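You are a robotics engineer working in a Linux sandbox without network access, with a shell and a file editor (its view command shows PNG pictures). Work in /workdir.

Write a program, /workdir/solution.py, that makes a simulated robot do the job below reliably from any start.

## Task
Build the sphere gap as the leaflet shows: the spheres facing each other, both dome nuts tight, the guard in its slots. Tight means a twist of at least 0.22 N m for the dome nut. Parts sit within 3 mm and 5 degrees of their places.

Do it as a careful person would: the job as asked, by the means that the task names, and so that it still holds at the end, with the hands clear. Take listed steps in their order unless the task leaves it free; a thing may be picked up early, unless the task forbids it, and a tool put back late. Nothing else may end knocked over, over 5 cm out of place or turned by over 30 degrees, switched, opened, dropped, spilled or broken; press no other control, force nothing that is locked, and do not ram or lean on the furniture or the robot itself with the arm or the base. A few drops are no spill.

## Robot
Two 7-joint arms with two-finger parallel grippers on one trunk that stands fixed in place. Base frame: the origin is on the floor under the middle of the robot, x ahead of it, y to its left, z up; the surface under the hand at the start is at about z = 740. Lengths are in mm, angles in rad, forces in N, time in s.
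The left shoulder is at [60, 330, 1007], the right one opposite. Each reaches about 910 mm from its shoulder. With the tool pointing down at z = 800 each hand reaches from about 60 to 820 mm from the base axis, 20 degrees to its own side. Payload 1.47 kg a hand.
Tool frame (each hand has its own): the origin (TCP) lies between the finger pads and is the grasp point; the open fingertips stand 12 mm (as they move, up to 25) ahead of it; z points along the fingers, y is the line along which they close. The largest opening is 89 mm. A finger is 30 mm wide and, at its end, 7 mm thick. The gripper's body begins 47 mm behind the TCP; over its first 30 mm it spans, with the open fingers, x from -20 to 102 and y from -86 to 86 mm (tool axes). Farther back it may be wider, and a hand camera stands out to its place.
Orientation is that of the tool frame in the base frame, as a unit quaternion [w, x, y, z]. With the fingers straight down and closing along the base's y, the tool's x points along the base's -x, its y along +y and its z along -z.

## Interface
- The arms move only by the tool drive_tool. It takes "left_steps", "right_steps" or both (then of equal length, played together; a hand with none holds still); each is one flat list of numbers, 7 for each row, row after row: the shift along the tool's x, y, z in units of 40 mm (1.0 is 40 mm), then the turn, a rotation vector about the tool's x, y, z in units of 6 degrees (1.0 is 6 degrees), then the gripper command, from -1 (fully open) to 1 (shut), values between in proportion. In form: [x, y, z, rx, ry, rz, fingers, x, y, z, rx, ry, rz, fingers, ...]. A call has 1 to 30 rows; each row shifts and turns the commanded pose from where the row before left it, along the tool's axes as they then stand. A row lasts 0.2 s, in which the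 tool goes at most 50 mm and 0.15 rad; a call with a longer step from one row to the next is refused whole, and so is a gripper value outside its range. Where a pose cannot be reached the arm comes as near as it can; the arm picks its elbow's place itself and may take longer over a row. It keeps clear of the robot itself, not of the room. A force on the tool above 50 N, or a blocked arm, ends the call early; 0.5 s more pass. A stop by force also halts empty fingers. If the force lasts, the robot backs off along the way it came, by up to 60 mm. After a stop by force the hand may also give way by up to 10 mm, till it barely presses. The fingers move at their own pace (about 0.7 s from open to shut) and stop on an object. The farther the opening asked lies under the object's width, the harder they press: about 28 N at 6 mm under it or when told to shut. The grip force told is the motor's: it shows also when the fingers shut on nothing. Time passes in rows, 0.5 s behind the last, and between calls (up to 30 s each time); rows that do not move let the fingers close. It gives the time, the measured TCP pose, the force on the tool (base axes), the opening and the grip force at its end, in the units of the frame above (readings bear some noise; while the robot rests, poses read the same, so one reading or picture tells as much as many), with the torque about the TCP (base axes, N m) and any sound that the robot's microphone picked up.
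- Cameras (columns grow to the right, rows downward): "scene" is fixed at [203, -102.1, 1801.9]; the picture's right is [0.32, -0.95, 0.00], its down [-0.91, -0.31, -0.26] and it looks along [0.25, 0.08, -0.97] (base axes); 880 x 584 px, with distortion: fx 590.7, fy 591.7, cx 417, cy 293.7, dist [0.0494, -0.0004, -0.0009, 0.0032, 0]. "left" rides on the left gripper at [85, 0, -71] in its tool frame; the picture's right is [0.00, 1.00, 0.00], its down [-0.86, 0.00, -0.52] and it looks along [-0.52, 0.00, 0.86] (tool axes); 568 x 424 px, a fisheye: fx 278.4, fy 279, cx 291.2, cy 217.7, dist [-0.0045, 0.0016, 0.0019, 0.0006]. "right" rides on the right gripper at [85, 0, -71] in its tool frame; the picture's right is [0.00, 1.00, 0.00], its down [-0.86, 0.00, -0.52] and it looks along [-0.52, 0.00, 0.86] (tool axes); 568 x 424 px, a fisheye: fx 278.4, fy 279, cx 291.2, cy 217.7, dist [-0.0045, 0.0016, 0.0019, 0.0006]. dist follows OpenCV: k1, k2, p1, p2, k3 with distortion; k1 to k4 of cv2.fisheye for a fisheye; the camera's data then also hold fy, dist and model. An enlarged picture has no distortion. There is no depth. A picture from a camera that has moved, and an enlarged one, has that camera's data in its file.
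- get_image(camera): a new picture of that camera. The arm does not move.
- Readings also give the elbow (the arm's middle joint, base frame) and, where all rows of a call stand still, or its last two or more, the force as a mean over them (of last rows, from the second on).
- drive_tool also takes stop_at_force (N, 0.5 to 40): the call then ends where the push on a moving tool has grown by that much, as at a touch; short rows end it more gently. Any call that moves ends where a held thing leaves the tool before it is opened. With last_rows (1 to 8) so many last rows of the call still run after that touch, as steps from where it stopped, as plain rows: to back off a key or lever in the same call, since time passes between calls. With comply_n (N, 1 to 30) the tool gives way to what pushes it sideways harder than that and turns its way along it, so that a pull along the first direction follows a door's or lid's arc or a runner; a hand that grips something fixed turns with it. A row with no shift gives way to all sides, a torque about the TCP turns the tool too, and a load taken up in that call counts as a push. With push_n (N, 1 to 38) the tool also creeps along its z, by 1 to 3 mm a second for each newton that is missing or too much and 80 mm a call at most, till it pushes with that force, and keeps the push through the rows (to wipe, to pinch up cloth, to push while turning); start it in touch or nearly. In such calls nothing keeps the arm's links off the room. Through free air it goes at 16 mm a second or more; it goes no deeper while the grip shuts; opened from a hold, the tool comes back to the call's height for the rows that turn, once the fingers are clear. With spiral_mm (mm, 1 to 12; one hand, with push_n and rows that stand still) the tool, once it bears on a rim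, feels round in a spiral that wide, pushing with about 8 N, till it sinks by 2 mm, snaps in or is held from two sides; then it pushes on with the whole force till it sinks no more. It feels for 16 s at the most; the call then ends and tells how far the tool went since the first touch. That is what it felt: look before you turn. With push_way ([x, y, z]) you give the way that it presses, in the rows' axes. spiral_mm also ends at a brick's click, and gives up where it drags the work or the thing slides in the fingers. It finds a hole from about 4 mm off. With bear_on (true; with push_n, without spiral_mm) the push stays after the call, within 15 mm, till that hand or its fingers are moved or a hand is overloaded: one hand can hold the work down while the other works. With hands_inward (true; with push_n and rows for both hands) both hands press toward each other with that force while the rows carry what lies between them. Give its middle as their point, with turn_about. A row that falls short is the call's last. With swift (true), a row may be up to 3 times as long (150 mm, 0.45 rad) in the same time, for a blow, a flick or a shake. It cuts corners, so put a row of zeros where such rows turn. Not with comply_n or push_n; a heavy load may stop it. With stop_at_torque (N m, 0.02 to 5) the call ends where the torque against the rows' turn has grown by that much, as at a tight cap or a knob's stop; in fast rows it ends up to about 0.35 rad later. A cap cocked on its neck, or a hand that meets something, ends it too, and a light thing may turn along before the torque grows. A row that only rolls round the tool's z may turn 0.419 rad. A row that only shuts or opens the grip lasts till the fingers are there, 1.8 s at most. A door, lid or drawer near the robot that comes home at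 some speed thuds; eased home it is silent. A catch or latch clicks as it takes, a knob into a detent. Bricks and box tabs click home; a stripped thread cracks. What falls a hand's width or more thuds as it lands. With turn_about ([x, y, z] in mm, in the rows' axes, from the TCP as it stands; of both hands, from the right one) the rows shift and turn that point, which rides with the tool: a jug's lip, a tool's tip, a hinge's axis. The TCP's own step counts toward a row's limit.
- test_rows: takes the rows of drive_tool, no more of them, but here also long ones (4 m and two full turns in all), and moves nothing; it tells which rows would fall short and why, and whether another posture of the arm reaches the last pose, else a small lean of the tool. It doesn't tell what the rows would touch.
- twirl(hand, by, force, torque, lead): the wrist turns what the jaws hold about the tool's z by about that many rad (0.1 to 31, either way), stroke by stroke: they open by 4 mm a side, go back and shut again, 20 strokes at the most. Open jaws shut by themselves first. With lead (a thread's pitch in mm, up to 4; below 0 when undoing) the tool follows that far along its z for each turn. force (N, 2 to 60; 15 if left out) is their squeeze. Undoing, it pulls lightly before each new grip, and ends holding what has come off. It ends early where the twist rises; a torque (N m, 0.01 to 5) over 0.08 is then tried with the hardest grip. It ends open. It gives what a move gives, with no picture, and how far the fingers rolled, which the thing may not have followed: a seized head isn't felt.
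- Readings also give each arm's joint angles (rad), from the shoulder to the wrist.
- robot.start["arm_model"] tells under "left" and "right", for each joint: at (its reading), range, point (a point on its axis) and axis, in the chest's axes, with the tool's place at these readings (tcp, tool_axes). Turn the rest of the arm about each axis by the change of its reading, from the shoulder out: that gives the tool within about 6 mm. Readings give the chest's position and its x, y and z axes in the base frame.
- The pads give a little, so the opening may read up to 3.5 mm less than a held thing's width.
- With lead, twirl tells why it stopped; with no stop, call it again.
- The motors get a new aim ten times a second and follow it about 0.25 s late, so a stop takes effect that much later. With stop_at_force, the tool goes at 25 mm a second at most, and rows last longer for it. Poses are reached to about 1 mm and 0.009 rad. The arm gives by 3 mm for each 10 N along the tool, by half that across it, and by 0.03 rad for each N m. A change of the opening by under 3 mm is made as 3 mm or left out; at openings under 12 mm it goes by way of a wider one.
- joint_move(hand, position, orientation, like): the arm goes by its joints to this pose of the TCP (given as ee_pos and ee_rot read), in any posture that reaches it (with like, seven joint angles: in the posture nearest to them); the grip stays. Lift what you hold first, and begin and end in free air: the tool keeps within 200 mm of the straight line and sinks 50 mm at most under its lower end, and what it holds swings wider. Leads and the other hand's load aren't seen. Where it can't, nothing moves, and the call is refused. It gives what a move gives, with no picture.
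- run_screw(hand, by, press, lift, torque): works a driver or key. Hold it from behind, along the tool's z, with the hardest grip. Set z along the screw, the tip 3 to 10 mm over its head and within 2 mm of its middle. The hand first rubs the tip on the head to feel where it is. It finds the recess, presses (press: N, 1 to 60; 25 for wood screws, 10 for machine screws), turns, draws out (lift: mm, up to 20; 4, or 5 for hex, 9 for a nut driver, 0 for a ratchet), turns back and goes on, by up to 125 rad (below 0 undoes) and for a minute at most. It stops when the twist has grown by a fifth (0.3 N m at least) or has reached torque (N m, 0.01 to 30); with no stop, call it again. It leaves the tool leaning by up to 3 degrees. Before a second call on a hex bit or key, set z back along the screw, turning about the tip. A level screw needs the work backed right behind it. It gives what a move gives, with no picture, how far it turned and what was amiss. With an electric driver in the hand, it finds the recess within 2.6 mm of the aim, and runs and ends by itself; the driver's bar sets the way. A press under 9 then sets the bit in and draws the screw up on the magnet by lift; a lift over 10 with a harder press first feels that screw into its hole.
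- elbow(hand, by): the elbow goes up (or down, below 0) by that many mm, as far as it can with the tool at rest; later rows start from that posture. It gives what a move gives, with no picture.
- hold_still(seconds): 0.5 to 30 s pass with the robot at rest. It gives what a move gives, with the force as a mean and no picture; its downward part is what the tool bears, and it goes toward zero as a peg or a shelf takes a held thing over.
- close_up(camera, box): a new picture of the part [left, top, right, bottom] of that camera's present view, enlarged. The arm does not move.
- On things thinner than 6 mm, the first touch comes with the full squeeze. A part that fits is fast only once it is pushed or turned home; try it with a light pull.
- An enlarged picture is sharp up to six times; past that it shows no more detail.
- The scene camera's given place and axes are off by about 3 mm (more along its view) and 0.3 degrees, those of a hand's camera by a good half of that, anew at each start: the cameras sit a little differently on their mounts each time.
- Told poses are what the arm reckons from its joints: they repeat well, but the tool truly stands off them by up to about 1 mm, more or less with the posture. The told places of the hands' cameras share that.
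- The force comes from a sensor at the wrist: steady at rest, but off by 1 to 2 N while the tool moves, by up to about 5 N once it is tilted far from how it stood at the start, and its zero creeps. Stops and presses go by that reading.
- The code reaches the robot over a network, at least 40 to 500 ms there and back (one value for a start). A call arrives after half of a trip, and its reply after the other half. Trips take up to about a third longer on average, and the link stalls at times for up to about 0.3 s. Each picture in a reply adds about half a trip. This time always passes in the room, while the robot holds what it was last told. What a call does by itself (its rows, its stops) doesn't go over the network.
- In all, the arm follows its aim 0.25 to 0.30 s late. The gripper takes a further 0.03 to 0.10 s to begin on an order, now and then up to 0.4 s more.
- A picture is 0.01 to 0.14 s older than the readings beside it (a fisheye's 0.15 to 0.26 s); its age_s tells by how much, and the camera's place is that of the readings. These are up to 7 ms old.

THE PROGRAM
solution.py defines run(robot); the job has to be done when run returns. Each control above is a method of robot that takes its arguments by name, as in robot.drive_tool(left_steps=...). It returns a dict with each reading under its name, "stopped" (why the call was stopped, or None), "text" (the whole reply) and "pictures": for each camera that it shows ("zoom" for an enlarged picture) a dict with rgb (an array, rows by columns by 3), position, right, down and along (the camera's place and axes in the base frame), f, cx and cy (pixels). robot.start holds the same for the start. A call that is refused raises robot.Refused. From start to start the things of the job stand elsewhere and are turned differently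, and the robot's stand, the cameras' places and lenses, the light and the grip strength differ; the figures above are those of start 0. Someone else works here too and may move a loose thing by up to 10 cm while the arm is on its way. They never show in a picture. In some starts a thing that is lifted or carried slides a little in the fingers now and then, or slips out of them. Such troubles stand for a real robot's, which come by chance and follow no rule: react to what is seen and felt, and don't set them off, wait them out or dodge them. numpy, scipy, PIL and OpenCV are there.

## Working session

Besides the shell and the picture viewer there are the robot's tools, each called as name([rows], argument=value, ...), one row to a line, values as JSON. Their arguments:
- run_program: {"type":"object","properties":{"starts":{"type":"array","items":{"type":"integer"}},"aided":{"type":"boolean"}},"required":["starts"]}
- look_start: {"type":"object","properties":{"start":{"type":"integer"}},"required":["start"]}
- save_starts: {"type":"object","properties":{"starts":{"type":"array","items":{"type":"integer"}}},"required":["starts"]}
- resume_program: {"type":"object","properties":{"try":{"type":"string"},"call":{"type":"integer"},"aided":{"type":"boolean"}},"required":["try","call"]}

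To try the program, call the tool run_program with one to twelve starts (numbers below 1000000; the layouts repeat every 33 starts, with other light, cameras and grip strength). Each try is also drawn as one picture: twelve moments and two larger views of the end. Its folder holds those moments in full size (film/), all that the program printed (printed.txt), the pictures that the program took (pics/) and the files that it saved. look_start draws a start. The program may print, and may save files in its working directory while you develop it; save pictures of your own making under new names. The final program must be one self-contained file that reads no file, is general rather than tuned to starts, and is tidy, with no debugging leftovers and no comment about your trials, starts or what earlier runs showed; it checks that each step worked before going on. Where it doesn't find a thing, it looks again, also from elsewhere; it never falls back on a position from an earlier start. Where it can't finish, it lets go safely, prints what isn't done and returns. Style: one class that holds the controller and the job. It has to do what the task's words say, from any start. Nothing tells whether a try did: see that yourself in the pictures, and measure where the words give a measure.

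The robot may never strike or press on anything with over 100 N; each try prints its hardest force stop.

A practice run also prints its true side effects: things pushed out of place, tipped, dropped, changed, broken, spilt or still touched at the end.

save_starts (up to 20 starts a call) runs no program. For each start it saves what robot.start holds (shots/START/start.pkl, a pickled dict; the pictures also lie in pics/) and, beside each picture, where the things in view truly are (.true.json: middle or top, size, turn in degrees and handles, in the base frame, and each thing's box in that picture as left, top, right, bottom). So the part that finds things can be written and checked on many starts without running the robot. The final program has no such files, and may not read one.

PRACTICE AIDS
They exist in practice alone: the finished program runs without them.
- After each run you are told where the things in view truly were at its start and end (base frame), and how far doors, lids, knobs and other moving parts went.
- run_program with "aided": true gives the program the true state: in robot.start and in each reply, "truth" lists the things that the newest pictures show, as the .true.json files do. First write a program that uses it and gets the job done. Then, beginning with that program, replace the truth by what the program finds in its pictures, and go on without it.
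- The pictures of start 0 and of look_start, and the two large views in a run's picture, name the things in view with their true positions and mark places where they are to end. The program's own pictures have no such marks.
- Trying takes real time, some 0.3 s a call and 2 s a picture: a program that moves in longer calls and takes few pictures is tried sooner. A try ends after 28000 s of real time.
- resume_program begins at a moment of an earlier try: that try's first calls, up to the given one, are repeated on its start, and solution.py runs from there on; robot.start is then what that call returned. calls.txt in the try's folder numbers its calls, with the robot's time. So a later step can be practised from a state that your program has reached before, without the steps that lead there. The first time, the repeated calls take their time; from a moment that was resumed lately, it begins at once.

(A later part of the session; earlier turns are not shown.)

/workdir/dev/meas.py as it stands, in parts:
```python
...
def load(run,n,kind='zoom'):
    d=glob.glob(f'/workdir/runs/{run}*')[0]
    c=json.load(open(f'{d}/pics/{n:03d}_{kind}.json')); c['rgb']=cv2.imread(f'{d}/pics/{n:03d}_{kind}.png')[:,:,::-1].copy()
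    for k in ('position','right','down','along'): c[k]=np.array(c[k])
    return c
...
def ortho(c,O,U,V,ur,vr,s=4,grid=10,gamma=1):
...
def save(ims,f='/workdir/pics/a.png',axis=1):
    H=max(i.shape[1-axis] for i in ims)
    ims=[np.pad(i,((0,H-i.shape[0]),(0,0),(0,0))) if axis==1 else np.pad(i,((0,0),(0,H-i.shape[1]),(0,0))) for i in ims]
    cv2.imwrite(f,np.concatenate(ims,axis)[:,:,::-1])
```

run_program(starts=[99,103,104,108,112,113,117,119,121,126,130], aided=true)

```text
start 99: the program ran to its end; ended at 24 s after 40 calls; force stops 0; side effects: none; picture: runs/008_start99/film.png
truly, at the start (base frame, mm): electrode post middle [708.0, 260.0, 759.0], turned -62.0 degrees; sphere electrode middle [395.0, 152.0, 757.0], turned -100.0 degrees; electrode post middle [419.0, 15.0, 802.0], turned -16.0 degrees; sphere electrode middle [571.0, 95.0, 764.0], turned -8.0 degrees; spark guard middle [527.0, -224.0, 824.0], turned -129.0 degrees; dome nut middle [466.0, -130.0, 752.0], turned -88.0 degrees; dome nut middle [367.0, -114.0, 752.0], turned 49.0 degrees; electrode holder middle [529.0, 216.0, 760.0], turned -78.0 degrees; varistor middle [440.0, -400.0, 751.0], turned -90.0 degrees; arrester housing middle [560.0, -420.0, 791.0], turned -90.0 degrees; varistor middle [440.0, -470.0, 751.0], turned -90.0 degrees; leaflet middle [767.0, -56.0, 873.0], turned -89.0 degrees; varistor middle [440.0, -540.0, 751.0], turned -90.0 degrees
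truly, at the end (base frame, mm): electrode post middle [708.0, 260.0, 759.0], turned -62.0 degrees; sphere electrode middle [395.0, 152.0, 757.0], turned -100.0 degrees; electrode post middle [419.0, 15.0, 802.0], turned -16.0 degrees; sphere electrode middle [571.0, 95.0, 764.0], turned -8.0 degrees; spark guard middle [527.0, -224.0, 824.0], turned -129.0 degrees; dome nut middle [466.0, -130.0, 752.0], turned -88.0 degrees; dome nut middle [367.0, -114.0, 752.0], turned 49.0 degrees; electrode holder middle [529.0, 216.0, 760.0], turned -78.0 degrees; arrester housing middle [560.0, -420.0, 791.0], turned -90.0 degrees; varistor middle [440.0, -400.0, 751.0], turned -90.0 degrees; varistor middle [440.0, -470.0, 751.0], turned -90.0 degrees; varistor middle [560.0, -520.0, 751.0], turned -90.0 degrees; varistor middle [440.0, -540.0, 751.0], turned -90.0 degrees; leaflet middle [767.0, -56.0, 873.0], turned -89.0 degrees

start 103: the program ran to its end; ended at 19 s after 40 calls; force stops 0; side effects: none; picture: runs/008_start103/film.png
truly, at the start (base frame, mm): electrode post middle [545.0, 259.0, 802.0], turned -13.0 degrees; sphere electrode middle [375.0, 23.0, 763.0], turned -164.0 degrees; electrode post middle [408.0, 179.0, 802.0], turned 28.0 degrees; sphere electrode middle [624.0, 40.0, 757.0], turned 78.0 degrees; spark guard middle [551.0, -130.0, 824.0], turned -64.0 degrees; dome nut middle [360.0, -57.0, 752.0], turned 103.0 degrees; dome nut middle [377.0, 108.0, 752.0], turned 171.0 degrees; electrode holder middle [433.0, 326.0, 760.0], turned -91.0 degrees; varistor middle [390.0, -300.0, 751.0], turned -90.0 degrees; arrester housing middle [510.0, -320.0, 791.0], turned -90.0 degrees; varistor middle [390.0,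 -370.0, 751.0], turned -90.0 degrees
truly, at the end (base frame, mm): electrode post middle [545.0, 259.0, 802.0], turned -13.0 degrees; sphere electrode middle [375.0, 23.0, 763.0], turned -164.0 degrees; electrode post middle [408.0, 179.0, 802.0], turned 28.0 degrees; sphere electrode middle [624.0, 40.0, 757.0], turned 78.0 degrees; spark guard middle [551.0, -130.0, 824.0], turned -64.0 degrees; dome nut middle [360.0, -57.0, 752.0], turned 103.0 degrees; dome nut middle [377.0, 108.0, 752.0], turned 171.0 degrees; electrode holder middle [433.0, 326.0, 760.0], turned -91.0 degrees; arrester housing middle [510.0, -320.0, 791.0], turned -90.0 degrees; varistor middle [390.0, -300.0, 751.0], turned -90.0 degrees; varistor middle [390.0, -370.0, 751.0], turned -90.0 degrees; leaflet middle [751.0, -9.0, 873.0], turned -87.0 degrees; varistor middle [510.0, -420.0, 751.0], turned -90.0 degrees; varistor middle [390.0, -440.0, 751.0], turned -90.0 degrees

start 104: the program ran to its end; ended at 17 s after 40 calls; force stops 0; side effects: none; picture: runs/008_start104/film.png
truly, at the start (base frame, mm): electrode post middle [540.0, 188.0, 802.0], turned 25.0 degrees; sphere electrode middle [535.0, 65.0, 767.0], turned 29.0 degrees; electrode post middle [327.0, 259.0, 802.0], turned -15.0 degrees; sphere electrode middle [346.0, 90.0, 757.0], turned 128.0 degrees; spark guard middle [509.0, -246.0, 824.0], turned -158.0 degrees; dome nut middle [525.0, -126.0, 752.0], turned 150.0 degrees; dome nut middle [410.0, -182.0, 752.0], turned 4.0 degrees; arrester housing middle [510.0, -370.0, 791.0], turned -90.0 degrees; electrode holder middle [484.0, 262.0, 760.0], turned -85.0 degrees; varistor middle [390.0, -350.0, 751.0], turned -90.0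 degrees; varistor middle [390.0, -420.0, 751.0], turned -90.0 degrees; leaflet middle [724.0, 40.0, 873.0], turned -90.0 degrees; varistor middle [510.0, -470.0, 751.0], turned -90.0 degrees; varistor middle [390.0, -490.0, 751.0], turned -90.0 degrees
truly, at the end (base frame, mm): electrode post middle [540.0, 188.0, 802.0], turned 25.0 degrees; sphere electrode middle [535.0, 65.0, 767.0], turned 29.0 degrees; electrode post middle [327.0, 259.0, 802.0], turned -15.0 degrees; sphere electrode middle [346.0, 90.0, 757.0], turned 128.0 degrees; spark guard middle [509.0, -246.0, 824.0], turned -158.0 degrees; dome nut middle [525.0, -126.0, 752.0], turned 150.0 degrees; dome nut middle [410.0, -182.0, 752.0], turned 4.0 degrees; electrode holder middle [484.0, 262.0, 760.0], turned -85.0 degrees; arrester housing middle [510.0, -370.0, 791.0], turned -90.0 degrees; varistor middle [390.0, -350.0, 751.0], turned -90.0 degrees; varistor middle [390.0, -420.0, 751.0], turned -90.0 degrees; varistor middle [510.0, -470.0, 751.0], turned -90.0 degrees; varistor middle [390.0, -490.0, 751.0], turned -90.0 degrees; leaflet middle [724.0, 40.0, 873.0], turned -90.0 degrees

start 108: the program ran to its end; ended at 16 s after 40 calls; force stops 0; side effects: none; picture: runs/008_start108/film.png
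truly, at the start (base frame, mm): electrode post middle [523.0, 28.0, 802.0], turned -22.0 degrees; sphere electrode middle [276.0, 20.0, 757.0], turned 108.0 degrees; electrode post middle [261.0, -4.0, 775.0], turned 9.0 degrees; sphere electrode middle [367.0, 259.0, 777.0], turned -79.0 degrees; spark guard middle [316.0, -105.0, 824.0], turned 90.0 degrees; dome nut middle [453.0, -141.0, 752.0], turned -160.0 degrees; dome nut middle [451.0, -210.0, 752.0], turned 56.0 degrees; arrester housing middle [460.0, -370.0, 791.0], turned -90.0 degrees; leaflet middle [674.0, 40.0, 873.0], turned -90.0 degrees; varistor middle [340.0, -350.0, 751.0], turned -90.0 degrees; varistor middle [340.0, -420.0, 751.0], turned -90.0 degrees; electrode holder middle [371.0, 264.0, 760.0], turned -79.0 degrees; varistor middle [460.0, -470.0, 751.0], turned -90.0 degrees; varistor middle [340.0, -490.0, 751.0], turned -90.0 degrees
truly, at the end (base frame, mm): electrode post middle [523.0, 28.0, 802.0], turned -22.0 degrees; sphere electrode middle [276.0, 20.0, 757.0], turned 108.0 degrees; electrode post middle [261.0, -4.0, 775.0], turned 9.0 degrees; sphere electrode middle [367.0, 259.0, 777.0], turned -79.0 degrees; spark guard middle [316.0, -105.0, 824.0], turned 90.0 degrees; dome nut middle [453.0, -141.0, 752.0], turned -160.0 degrees; dome nut middle [451.0, -210.0, 752.0], turned 56.0 degrees; arrester housing middle [460.0, -370.0, 791.0], turned -90.0 degrees; electrode holder middle [371.0, 264.0, 760.0], turned -79.0 degrees; varistor middle [340.0, -350.0, 751.0], turned -90.0 degrees; varistor middle [340.0, -420.0, 751.0], turned -90.0 degrees; varistor middle [460.0, -470.0, 751.0], turned -90.0 degrees; varistor middle [340.0, -490.0, 751.0], turned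 -90.0 degrees; leaflet middle [674.0, 40.0, 873.0], turned -90.0 degrees

start 112: the program ran to its end; ended at 30 s after 40 calls; force stops 0; side effects: none; picture: runs/008_start112/film.png
truly, at the start (base frame, mm): electrode post middle [556.0, 88.0, 802.0], turned -17.0 degrees; sphere electrode middle [342.0, 344.0, 761.0], turned 14.0 degrees; electrode post middle [473.0, 150.0, 816.0], turned -60.0 degrees; sphere electrode middle [366.0, 143.0, 757.0], turned -175.0 degrees; spark guard middle [359.0, -26.0, 824.0], turned 113.0 degrees; dome nut middle [386.0, -129.0, 752.0], turned 165.0 degrees; dome nut middle [533.0, -161.0, 752.0], turned 22.0 degrees; electrode holder middle [404.0, 274.0, 760.0], turned -101.0 degrees; varistor middle [390.0, -350.0, 751.0], turned -90.0 degrees; arrester housing middle [510.0, -370.0, 791.0], turned -90.0 degrees; leaflet middle [729.0, -24.0, 873.0], turned -86.0 degrees
truly, at the end (base frame, mm): electrode post middle [556.0, 88.0, 802.0], turned -17.0 degrees; sphere electrode middle [342.0, 344.0, 761.0], turned 14.0 degrees; electrode post middle [473.0, 150.0, 816.0], turned -60.0 degrees; sphere electrode middle [366.0, 143.0, 757.0], turned -175.0 degrees; spark guard middle [359.0, -26.0, 824.0], turned 113.0 degrees; dome nut middle [386.0, -129.0, 752.0], turned 165.0 degrees; dome nut middle [533.0, -161.0, 752.0], turned 22.0 degrees; electrode holder middle [404.0, 274.0, 760.0], turned -101.0 degrees; arrester housing middle [510.0, -370.0, 791.0], turned -90.0 degrees; varistor middle [390.0, -350.0, 751.0], turned -90.0 degrees; varistor middle [390.0, -420.0, 751.0], turned -90.0 degrees; leaflet middle [729.0, -24.0, 873.0], turned -86.0 degrees; varistor middle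 [510.0, -470.0, 751.0], turned -90.0 degrees; varistor middle [390.0, -490.0, 751.0], turned -90.0 degrees

start 113: the program ran to its end; ended at 40 s after 41 calls; force stops 0; side effects: none; picture: runs/008_start113/film.png
truly, at the start (base frame, mm): electrode post middle [634.0, 400.0, 802.0], turned -42.0 degrees; sphere electrode middle [594.0, 175.0, 763.0], turned -35.0 degrees; electrode post middle [482.0, 363.0, 812.0], turned -43.0 degrees; sphere electrode middle [505.0, 48.0, 769.0], turned -163.0 degrees; spark guard middle [475.0, -140.0, 824.0], turned 85.0 degrees; dome nut middle [589.0, -156.0, 752.0], turned 144.0 degrees; dome nut middle [400.0, 38.0, 752.0], turned -102.0 degrees; electrode holder middle [520.0, 324.0, 760.0], turned -82.0 degrees; varistor middle [440.0, -300.0, 751.0], turned -90.0 degrees; arrester housing middle [560.0, -320.0, 791.0], turned -90.0 degrees; varistor middle [440.0, -370.0, 751.0], turned -90.0 degrees
truly, at the end (base frame, mm): electrode post middle [634.0, 400.0, 802.0], turned -42.0 degrees; sphere electrode middle [594.0, 175.0, 763.0], turned -35.0 degrees; electrode post middle [482.0, 363.0, 812.0], turned -43.0 degrees; sphere electrode middle [505.0, 48.0, 769.0], turned -163.0 degrees; spark guard middle [475.0, -140.0, 824.0], turned 85.0 degrees; dome nut middle [589.0, -156.0, 752.0], turned 144.0 degrees; dome nut middle [400.0, 38.0, 752.0], turned -102.0 degrees; electrode holder middle [520.0, 324.0, 760.0], turned -82.0 degrees; arrester housing middle [560.0, -320.0, 791.0], turned -90.0 degrees; varistor middle [440.0, -300.0, 751.0], turned -90.0 degrees; varistor middle [440.0, -370.0, 751.0], turned -90.0 degrees; varistor middle [560.0, -420.0, 751.0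], turned -90.0 degrees; varistor middle [440.0, -440.0, 751.0], turned -90.0 degrees; leaflet middle [774.0, 90.0, 873.0], turned -90.0 degrees

start 117: the program ran to its end; ended at 24 s after 41 calls; force stops 0; side effects: none; picture: runs/008_start117/film.png
truly, at the start (base frame, mm): electrode post middle [320.0, 150.0, 802.0], turned 66.0 degrees; sphere electrode middle [324.0, -39.0, 757.0], turned 55.0 degrees; electrode post middle [519.0, 118.0, 782.0], turned -88.0 degrees; sphere electrode middle [476.0, 158.0, 778.0], turned 30.0 degrees; spark guard middle [486.0, -287.0, 824.0], turned 132.0 degrees; dome nut middle [392.0, -208.0, 752.0], turned -59.0 degrees; dome nut middle [386.0, -319.0, 752.0], turned -134.0 degrees; arrester housing middle [510.0, -470.0, 791.0], turned -90.0 degrees; varistor middle [390.0, -450.0, 751.0], turned -90.0 degrees; electrode holder middle [471.0, 177.0, 760.0], turned -88.0 degrees; varistor middle [390.0, -520.0, 751.0], turned -90.0 degrees; varistor middle [510.0, -570.0, 751.0], turned -90.0 degrees; varistor middle [390.0, -590.0, 751.0], turned -90.0 degrees; leaflet middle [751.0, -115.0, 873.0], turned -80.0 degrees
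truly, at the end (base frame, mm): electrode post middle [320.0, 150.0, 802.0], turned 66.0 degrees; sphere electrode middle [324.0, -39.0, 757.0], turned 55.0 degrees; electrode post middle [519.0, 118.0, 782.0], turned -88.0 degrees; sphere electrode middle [476.0, 158.0, 778.0], turned 30.0 degrees; spark guard middle [486.0, -287.0, 824.0], turned 132.0 degrees; dome nut middle [392.0, -208.0, 752.0], turned -59.0 degrees; dome nut middle [386.0, -319.0, 752.0], turned -134.0 degrees; electrode holder middle [471.0, 177.0, 760.0], turned -88.0 degrees; arrester housing middle [510.0, -470.0, 791.0], turned -90.0 degrees; varistor middle [390.0, -450.0, 751.0], turned -90.0 degrees; varistor middle [390.0, -520.0, 751.0], turned -90.0 degrees; varistor middle [510.0, -570.0, 751.0], turned -90.0 degrees; varistor middle [390.0, -590.0, 751.0], turned -90.0 degrees; leaflet middle [751.0, -115.0, 873.0], turned -80.0 degrees

start 119: the program ran to its end; ended at 14 s after 40 calls; force stops 0; side effects: none; picture: runs/008_start119/film.png
truly, at the start (base frame, mm): electrode post middle [271.0, 301.0, 802.0], turned -133.0 degrees; sphere electrode middle [316.0, 180.0, 762.0], turned 76.0 degrees; electrode post middle [534.0, 39.0, 802.0], turned 128.0 degrees; sphere electrode middle [394.0, 47.0, 766.0], turned -36.0 degrees; spark guard middle [482.0, -197.0, 824.0], turned 54.0 degrees; dome nut middle [288.0, -141.0, 752.0], turned 59.0 degrees; dome nut middle [271.0, -222.0, 752.0], turned -21.0 degrees; arrester housing middle [460.0, -370.0, 791.0], turned -90.0 degrees; varistor middle [340.0, -350.0, 751.0], turned -90.0 degrees; varistor middle [340.0, -420.0, 751.0], turned -90.0 degrees; electrode holder middle [434.0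, 268.0, 760.0], turned -94.0 degrees; varistor middle [460.0, -470.0, 751.0], turned -90.0 degrees; varistor middle [340.0, -490.0, 751.0], turned -90.0 degrees; leaflet middle [674.0, 40.0, 873.0], turned -90.0 degrees
truly, at the end (base frame, mm): electrode post middle [271.0, 301.0, 802.0], turned -133.0 degrees; sphere electrode middle [316.0, 180.0, 762.0], turned 76.0 degrees; electrode post middle [534.0, 39.0, 802.0], turned 128.0 degrees; sphere electrode middle [394.0, 47.0, 766.0], turned -36.0 degrees; spark guard middle [482.0, -197.0, 824.0], turned 54.0 degrees; dome nut middle [288.0, -141.0, 752.0], turned 59.0 degrees; dome nut middle [271.0, -222.0, 752.0], turned -21.0 degrees; electrode holder middle [434.0, 268.0, 760.0], turned -94.0 degrees; arrester housing middle [460.0, -370.0, 791.0], turned -90.0 degrees; varistor middle [340.0, -350.0, 751.0], turned -90.0 degrees; varistor middle [340.0, -420.0, 751.0], turned -90.0 degrees; varistor middle [460.0, -470.0, 751.0], turned -90.0 degrees; varistor middle [340.0, -490.0, 751.0], turned -90.0 degrees; leaflet middle [674.0, 40.0, 873.0], turned -90.0 degrees

start 121: the program ran to its end; ended at 32 s after 40 calls; force stops 0; side effects: none; picture: runs/008_start121/film.png
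truly, at the start (base frame, mm): electrode post middle [299.0, 252.0, 759.0], turned 83.0 degrees; sphere electrode middle [455.0, 14.0, 769.0], turned -168.0 degrees; electrode post middle [582.0, -69.0, 802.0], turned 19.0 degrees; sphere electrode middle [491.0, 179.0, 761.0], turned -107.0 degrees; spark guard middle [552.0, -271.0, 824.0], turned -132.0 degrees; dome nut middle [329.0, -199.0, 752.0], turned 57.0 degrees; dome nut middle [397.0, -260.0, 752.0], turned 58.0 degrees; arrester housing middle [510.0, -420.0, 791.0], turned -90.0 degrees; electrode holder middle [483.0, 226.0, 760.0], turned -93.0 degrees; varistor middle [390.0, -400.0, 751.0], turned -90.0 degrees; leaflet middle [734.0, -23.0, 873.0], turned -87.0 degrees; varistor middle [510.0, -520.0, 751.0], turned -90.0 degrees; varistor middle [390.0, -470.0, 751.0], turned -90.0 degrees; varistor middle [390.0, -540.0, 751.0], turned -90.0 degrees
truly, at the end (base frame, mm): electrode post middle [299.0, 252.0, 759.0], turned 83.0 degrees; sphere electrode middle [455.0, 14.0, 769.0], turned -168.0 degrees; electrode post middle [582.0, -69.0, 802.0], turned 19.0 degrees; sphere electrode middle [491.0, 179.0, 761.0], turned -107.0 degrees; spark guard middle [552.0, -271.0, 824.0], turned -132.0 degrees; dome nut middle [329.0, -199.0, 752.0], turned 57.0 degrees; dome nut middle [397.0, -260.0, 752.0], turned 58.0 degrees; electrode holder middle [483.0, 226.0, 760.0], turned -93.0 degrees; arrester housing middle [510.0, -420.0, 791.0], turned -90.0 degrees; varistor middle [390.0, -400.0, 751.0], turned -90.0 degrees; varistor middle [390.0, -470.0, 751.0], turned -90.0 degrees; varistor middle [510.0, -520.0, 751.0], turned -90.0 degrees; varistor middle [390.0, -540.0, 751.0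], turned -90.0 degrees; leaflet middle [734.0, -23.0, 873.0], turned -87.0 degrees

start 126: the program ran to its end; ended at 29 s after 40 calls; force stops 0; side effects: none; picture: runs/008_start126/film.png
truly, at the start (base frame, mm): electrode post middle [582.0, 188.0, 802.0], turned -3.0 degrees; sphere electrode middle [352.0, 306.0, 757.0], turned -61.0 degrees; electrode post middle [401.0, 113.0, 802.0], turned -145.0 degrees; sphere electrode middle [584.0, 310.0, 775.0], turned -167.0 degrees; spark guard middle [503.0, -187.0, 824.0], turned 104.0 degrees; dome nut middle [394.0, -109.0, 752.0], turned -86.0 degrees; dome nut middle [627.0, -253.0, 752.0], turned -142.0 degrees; arrester housing middle [560.0, -370.0, 791.0], turned -90.0 degrees; varistor middle [440.0, -350.0, 751.0], turned -90.0 degrees; varistor middle [440.0, -420.0, 751.0], turned -90.0 degrees; electrode holder middle [509.0, 289.0, 760.0], turned -90.0 degrees; varistor middle [440.0, -490.0, 751.0], turned -90.0 degrees; varistor middle [560.0, -470.0, 751.0], turned -90.0 degrees; leaflet middle [797.0, -39.0, 873.0], turned -85.0 degrees
truly, at the end (base frame, mm): electrode post middle [582.0, 188.0, 802.0], turned -3.0 degrees; sphere electrode middle [352.0, 306.0, 757.0], turned -61.0 degrees; electrode post middle [401.0, 113.0, 802.0], turned -145.0 degrees; sphere electrode middle [584.0, 310.0, 775.0], turned -167.0 degrees; spark guard middle [503.0, -187.0, 824.0], turned 104.0 degrees; dome nut middle [394.0, -109.0, 752.0], turned -86.0 degrees; dome nut middle [627.0, -253.0, 752.0], turned -142.0 degrees; electrode holder middle [509.0, 289.0, 760.0], turned -90.0 degrees; arrester housing middle [560.0, -370.0, 791.0], turned -90.0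 degrees; varistor middle [440.0, -350.0, 751.0], turned -90.0 degrees; varistor middle [440.0, -420.0, 751.0], turned -90.0 degrees; varistor middle [560.0, -470.0, 751.0], turned -90.0 degrees; leaflet middle [797.0, -39.0, 873.0], turned -85.0 degrees; varistor middle [440.0, -490.0, 751.0], turned -90.0 degrees

start 130: the program ran to its end; ended at 31 s after 40 calls; force stops 0; side effects: none; picture: runs/008_start130/film.png
truly, at the start (base frame, mm): electrode post middle [363.0, 13.0, 763.0], turned -53.0 degrees; sphere electrode middle [346.0, -134.0, 757.0], turned 14.0 degrees; electrode post middle [630.0, 211.0, 802.0], turned 74.0 degrees; sphere electrode middle [396.0, 143.0, 777.0], turned -85.0 degrees; spark guard middle [535.0, -277.0, 824.0], turned 125.0 degrees; dome nut middle [385.0, -50.0, 752.0], turned -95.0 degrees; dome nut middle [380.0, -279.0, 752.0], turned 9.0 degrees; electrode holder middle [401.0, 148.0, 760.0], turned -85.0 degrees; leaflet middle [713.0, -51.0, 873.0], turned -89.0 degrees; arrester housing middle [510.0, -470.0, 791.0], turned -90.0 degrees; varistor middle [390.0, -450.0, 751.0], turned -90.0 degrees; varistor middle [390.0, -520.0, 751.0], turned -90.0 degrees
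truly, at the end (base frame, mm): electrode post middle [363.0, 13.0, 763.0], turned -53.0 degrees; sphere electrode middle [346.0, -134.0, 757.0], turned 14.0 degrees; electrode post middle [630.0, 211.0, 802.0], turned 74.0 degrees; sphere electrode middle [396.0, 143.0, 777.0], turned -85.0 degrees; spark guard middle [535.0, -277.0, 824.0], turned 125.0 degrees; dome nut middle [385.0, -50.0, 752.0], turned -95.0 degrees; dome nut middle [380.0, -279.0, 752.0], turned 9.0 degrees; arrester housing middle [510.0, -470.0, 791.0], turned -90.0 degrees; electrode holder middle [401.0, 148.0, 760.0], turned -85.0 degrees; varistor middle [390.0, -450.0, 751.0], turned -90.0 degrees; varistor middle [390.0, -520.0, 751.0], turned -90.0 degrees; varistor middle [510.0, -570.0, 751.0], turned -90.0 degrees; varistor middle [390.0, -590.0, 751.0], turned -90.0 degrees; leaflet middle [713.0, -51.0, 873.0], turned -89.0 degrees
```

```bash
cd /workdir; (cat dev/a_geom.py dev/e3.py; echo "ZOOMS=False") > solution.py; df -h . | tail -1; du -sh runs
```

```text
/dev/vda        252G  2.2G   79G   3% /
632M	runs
```

```bash
cd /workdir/dev; cat >> meas.py <<'E'
import pickle
def views(s):
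    f=sorted(glob.glob(f'/workdir/runs/*_start{s}/views.pkl'))[-1]
    return pickle.load(open(f,'rb'))
def truth(V,name):
    return list({tuple(t['centre']):t for v in V for t in v['truth'] if t['name']==name}.values())
_proj=proj
def proj(c,P):
    if c.get('model')!='fisheye': return _proj(c,P)
    d=P-c['position']; x,y,z=d@c['right'],d@c['down'],d@c['along']; r=np.hypot(x,y); th=np.arctan2(r,z)
    k=c['dist']; th=th*(1+k[0]*th**2+k[1]*th**4+k[2]*th**6+k[3]*th**8)
    return np.stack([c['cx']+c['f']*x/r*th,c['cy']+c['fy']*y/r*th],-1)
E
python3 -c "
from meas import *
V=views(99); g=truth(V,'spark guard')[0]; a=np.radians(g['yaw']); X=np.array([np.cos(a),np.sin(a),0]); Y=np.array([-np.sin(a),np.cos(a),0]); O=np.array(g['centre'])*[1,1,0]+[0,0,740]
Z=[v for v in V if v['tag']=='spark guard']
ims=[]
for v in Z[:2]:
    s=np.sign((v['position']-O)@Y)
    ims.append(ortho(v,O+s*34*Y,X,[0,0,-1],(-55,55),(-180,10),4,10))
ims.append(np.concatenate([ortho(Z[0],O+[0,0,168],X,Y,(-50,50),(-47,48),4,10),ortho(Z[0],O+[0,0,150],X,Y,(-50,50),(-47,48),4,10)]))
V=views(103); g=truth(V,'electrode holder')[0]; a=np.radians(g['yaw']); X=np.array([np.cos(a),np.sin(a),0]); Y=np.array([-np.sin(a),np.cos(a),0]); O=np.array(g['centre'])*[1,1,0]+[0,0,740]
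Z=[v for v in V if v['tag']=='electrode holder']
r2=[ortho(Z[i],O+[0,0,z],X,Y,(-65,65),(-115,115),2.5,10) for i,z in ((0,10),(2,10),(0,30),(2,30),(2,40))]
A=np.concatenate(ims,1); B=np.concatenate(r2,1)
save([A,B],axis=0)
"
```

```text
(no output)
```

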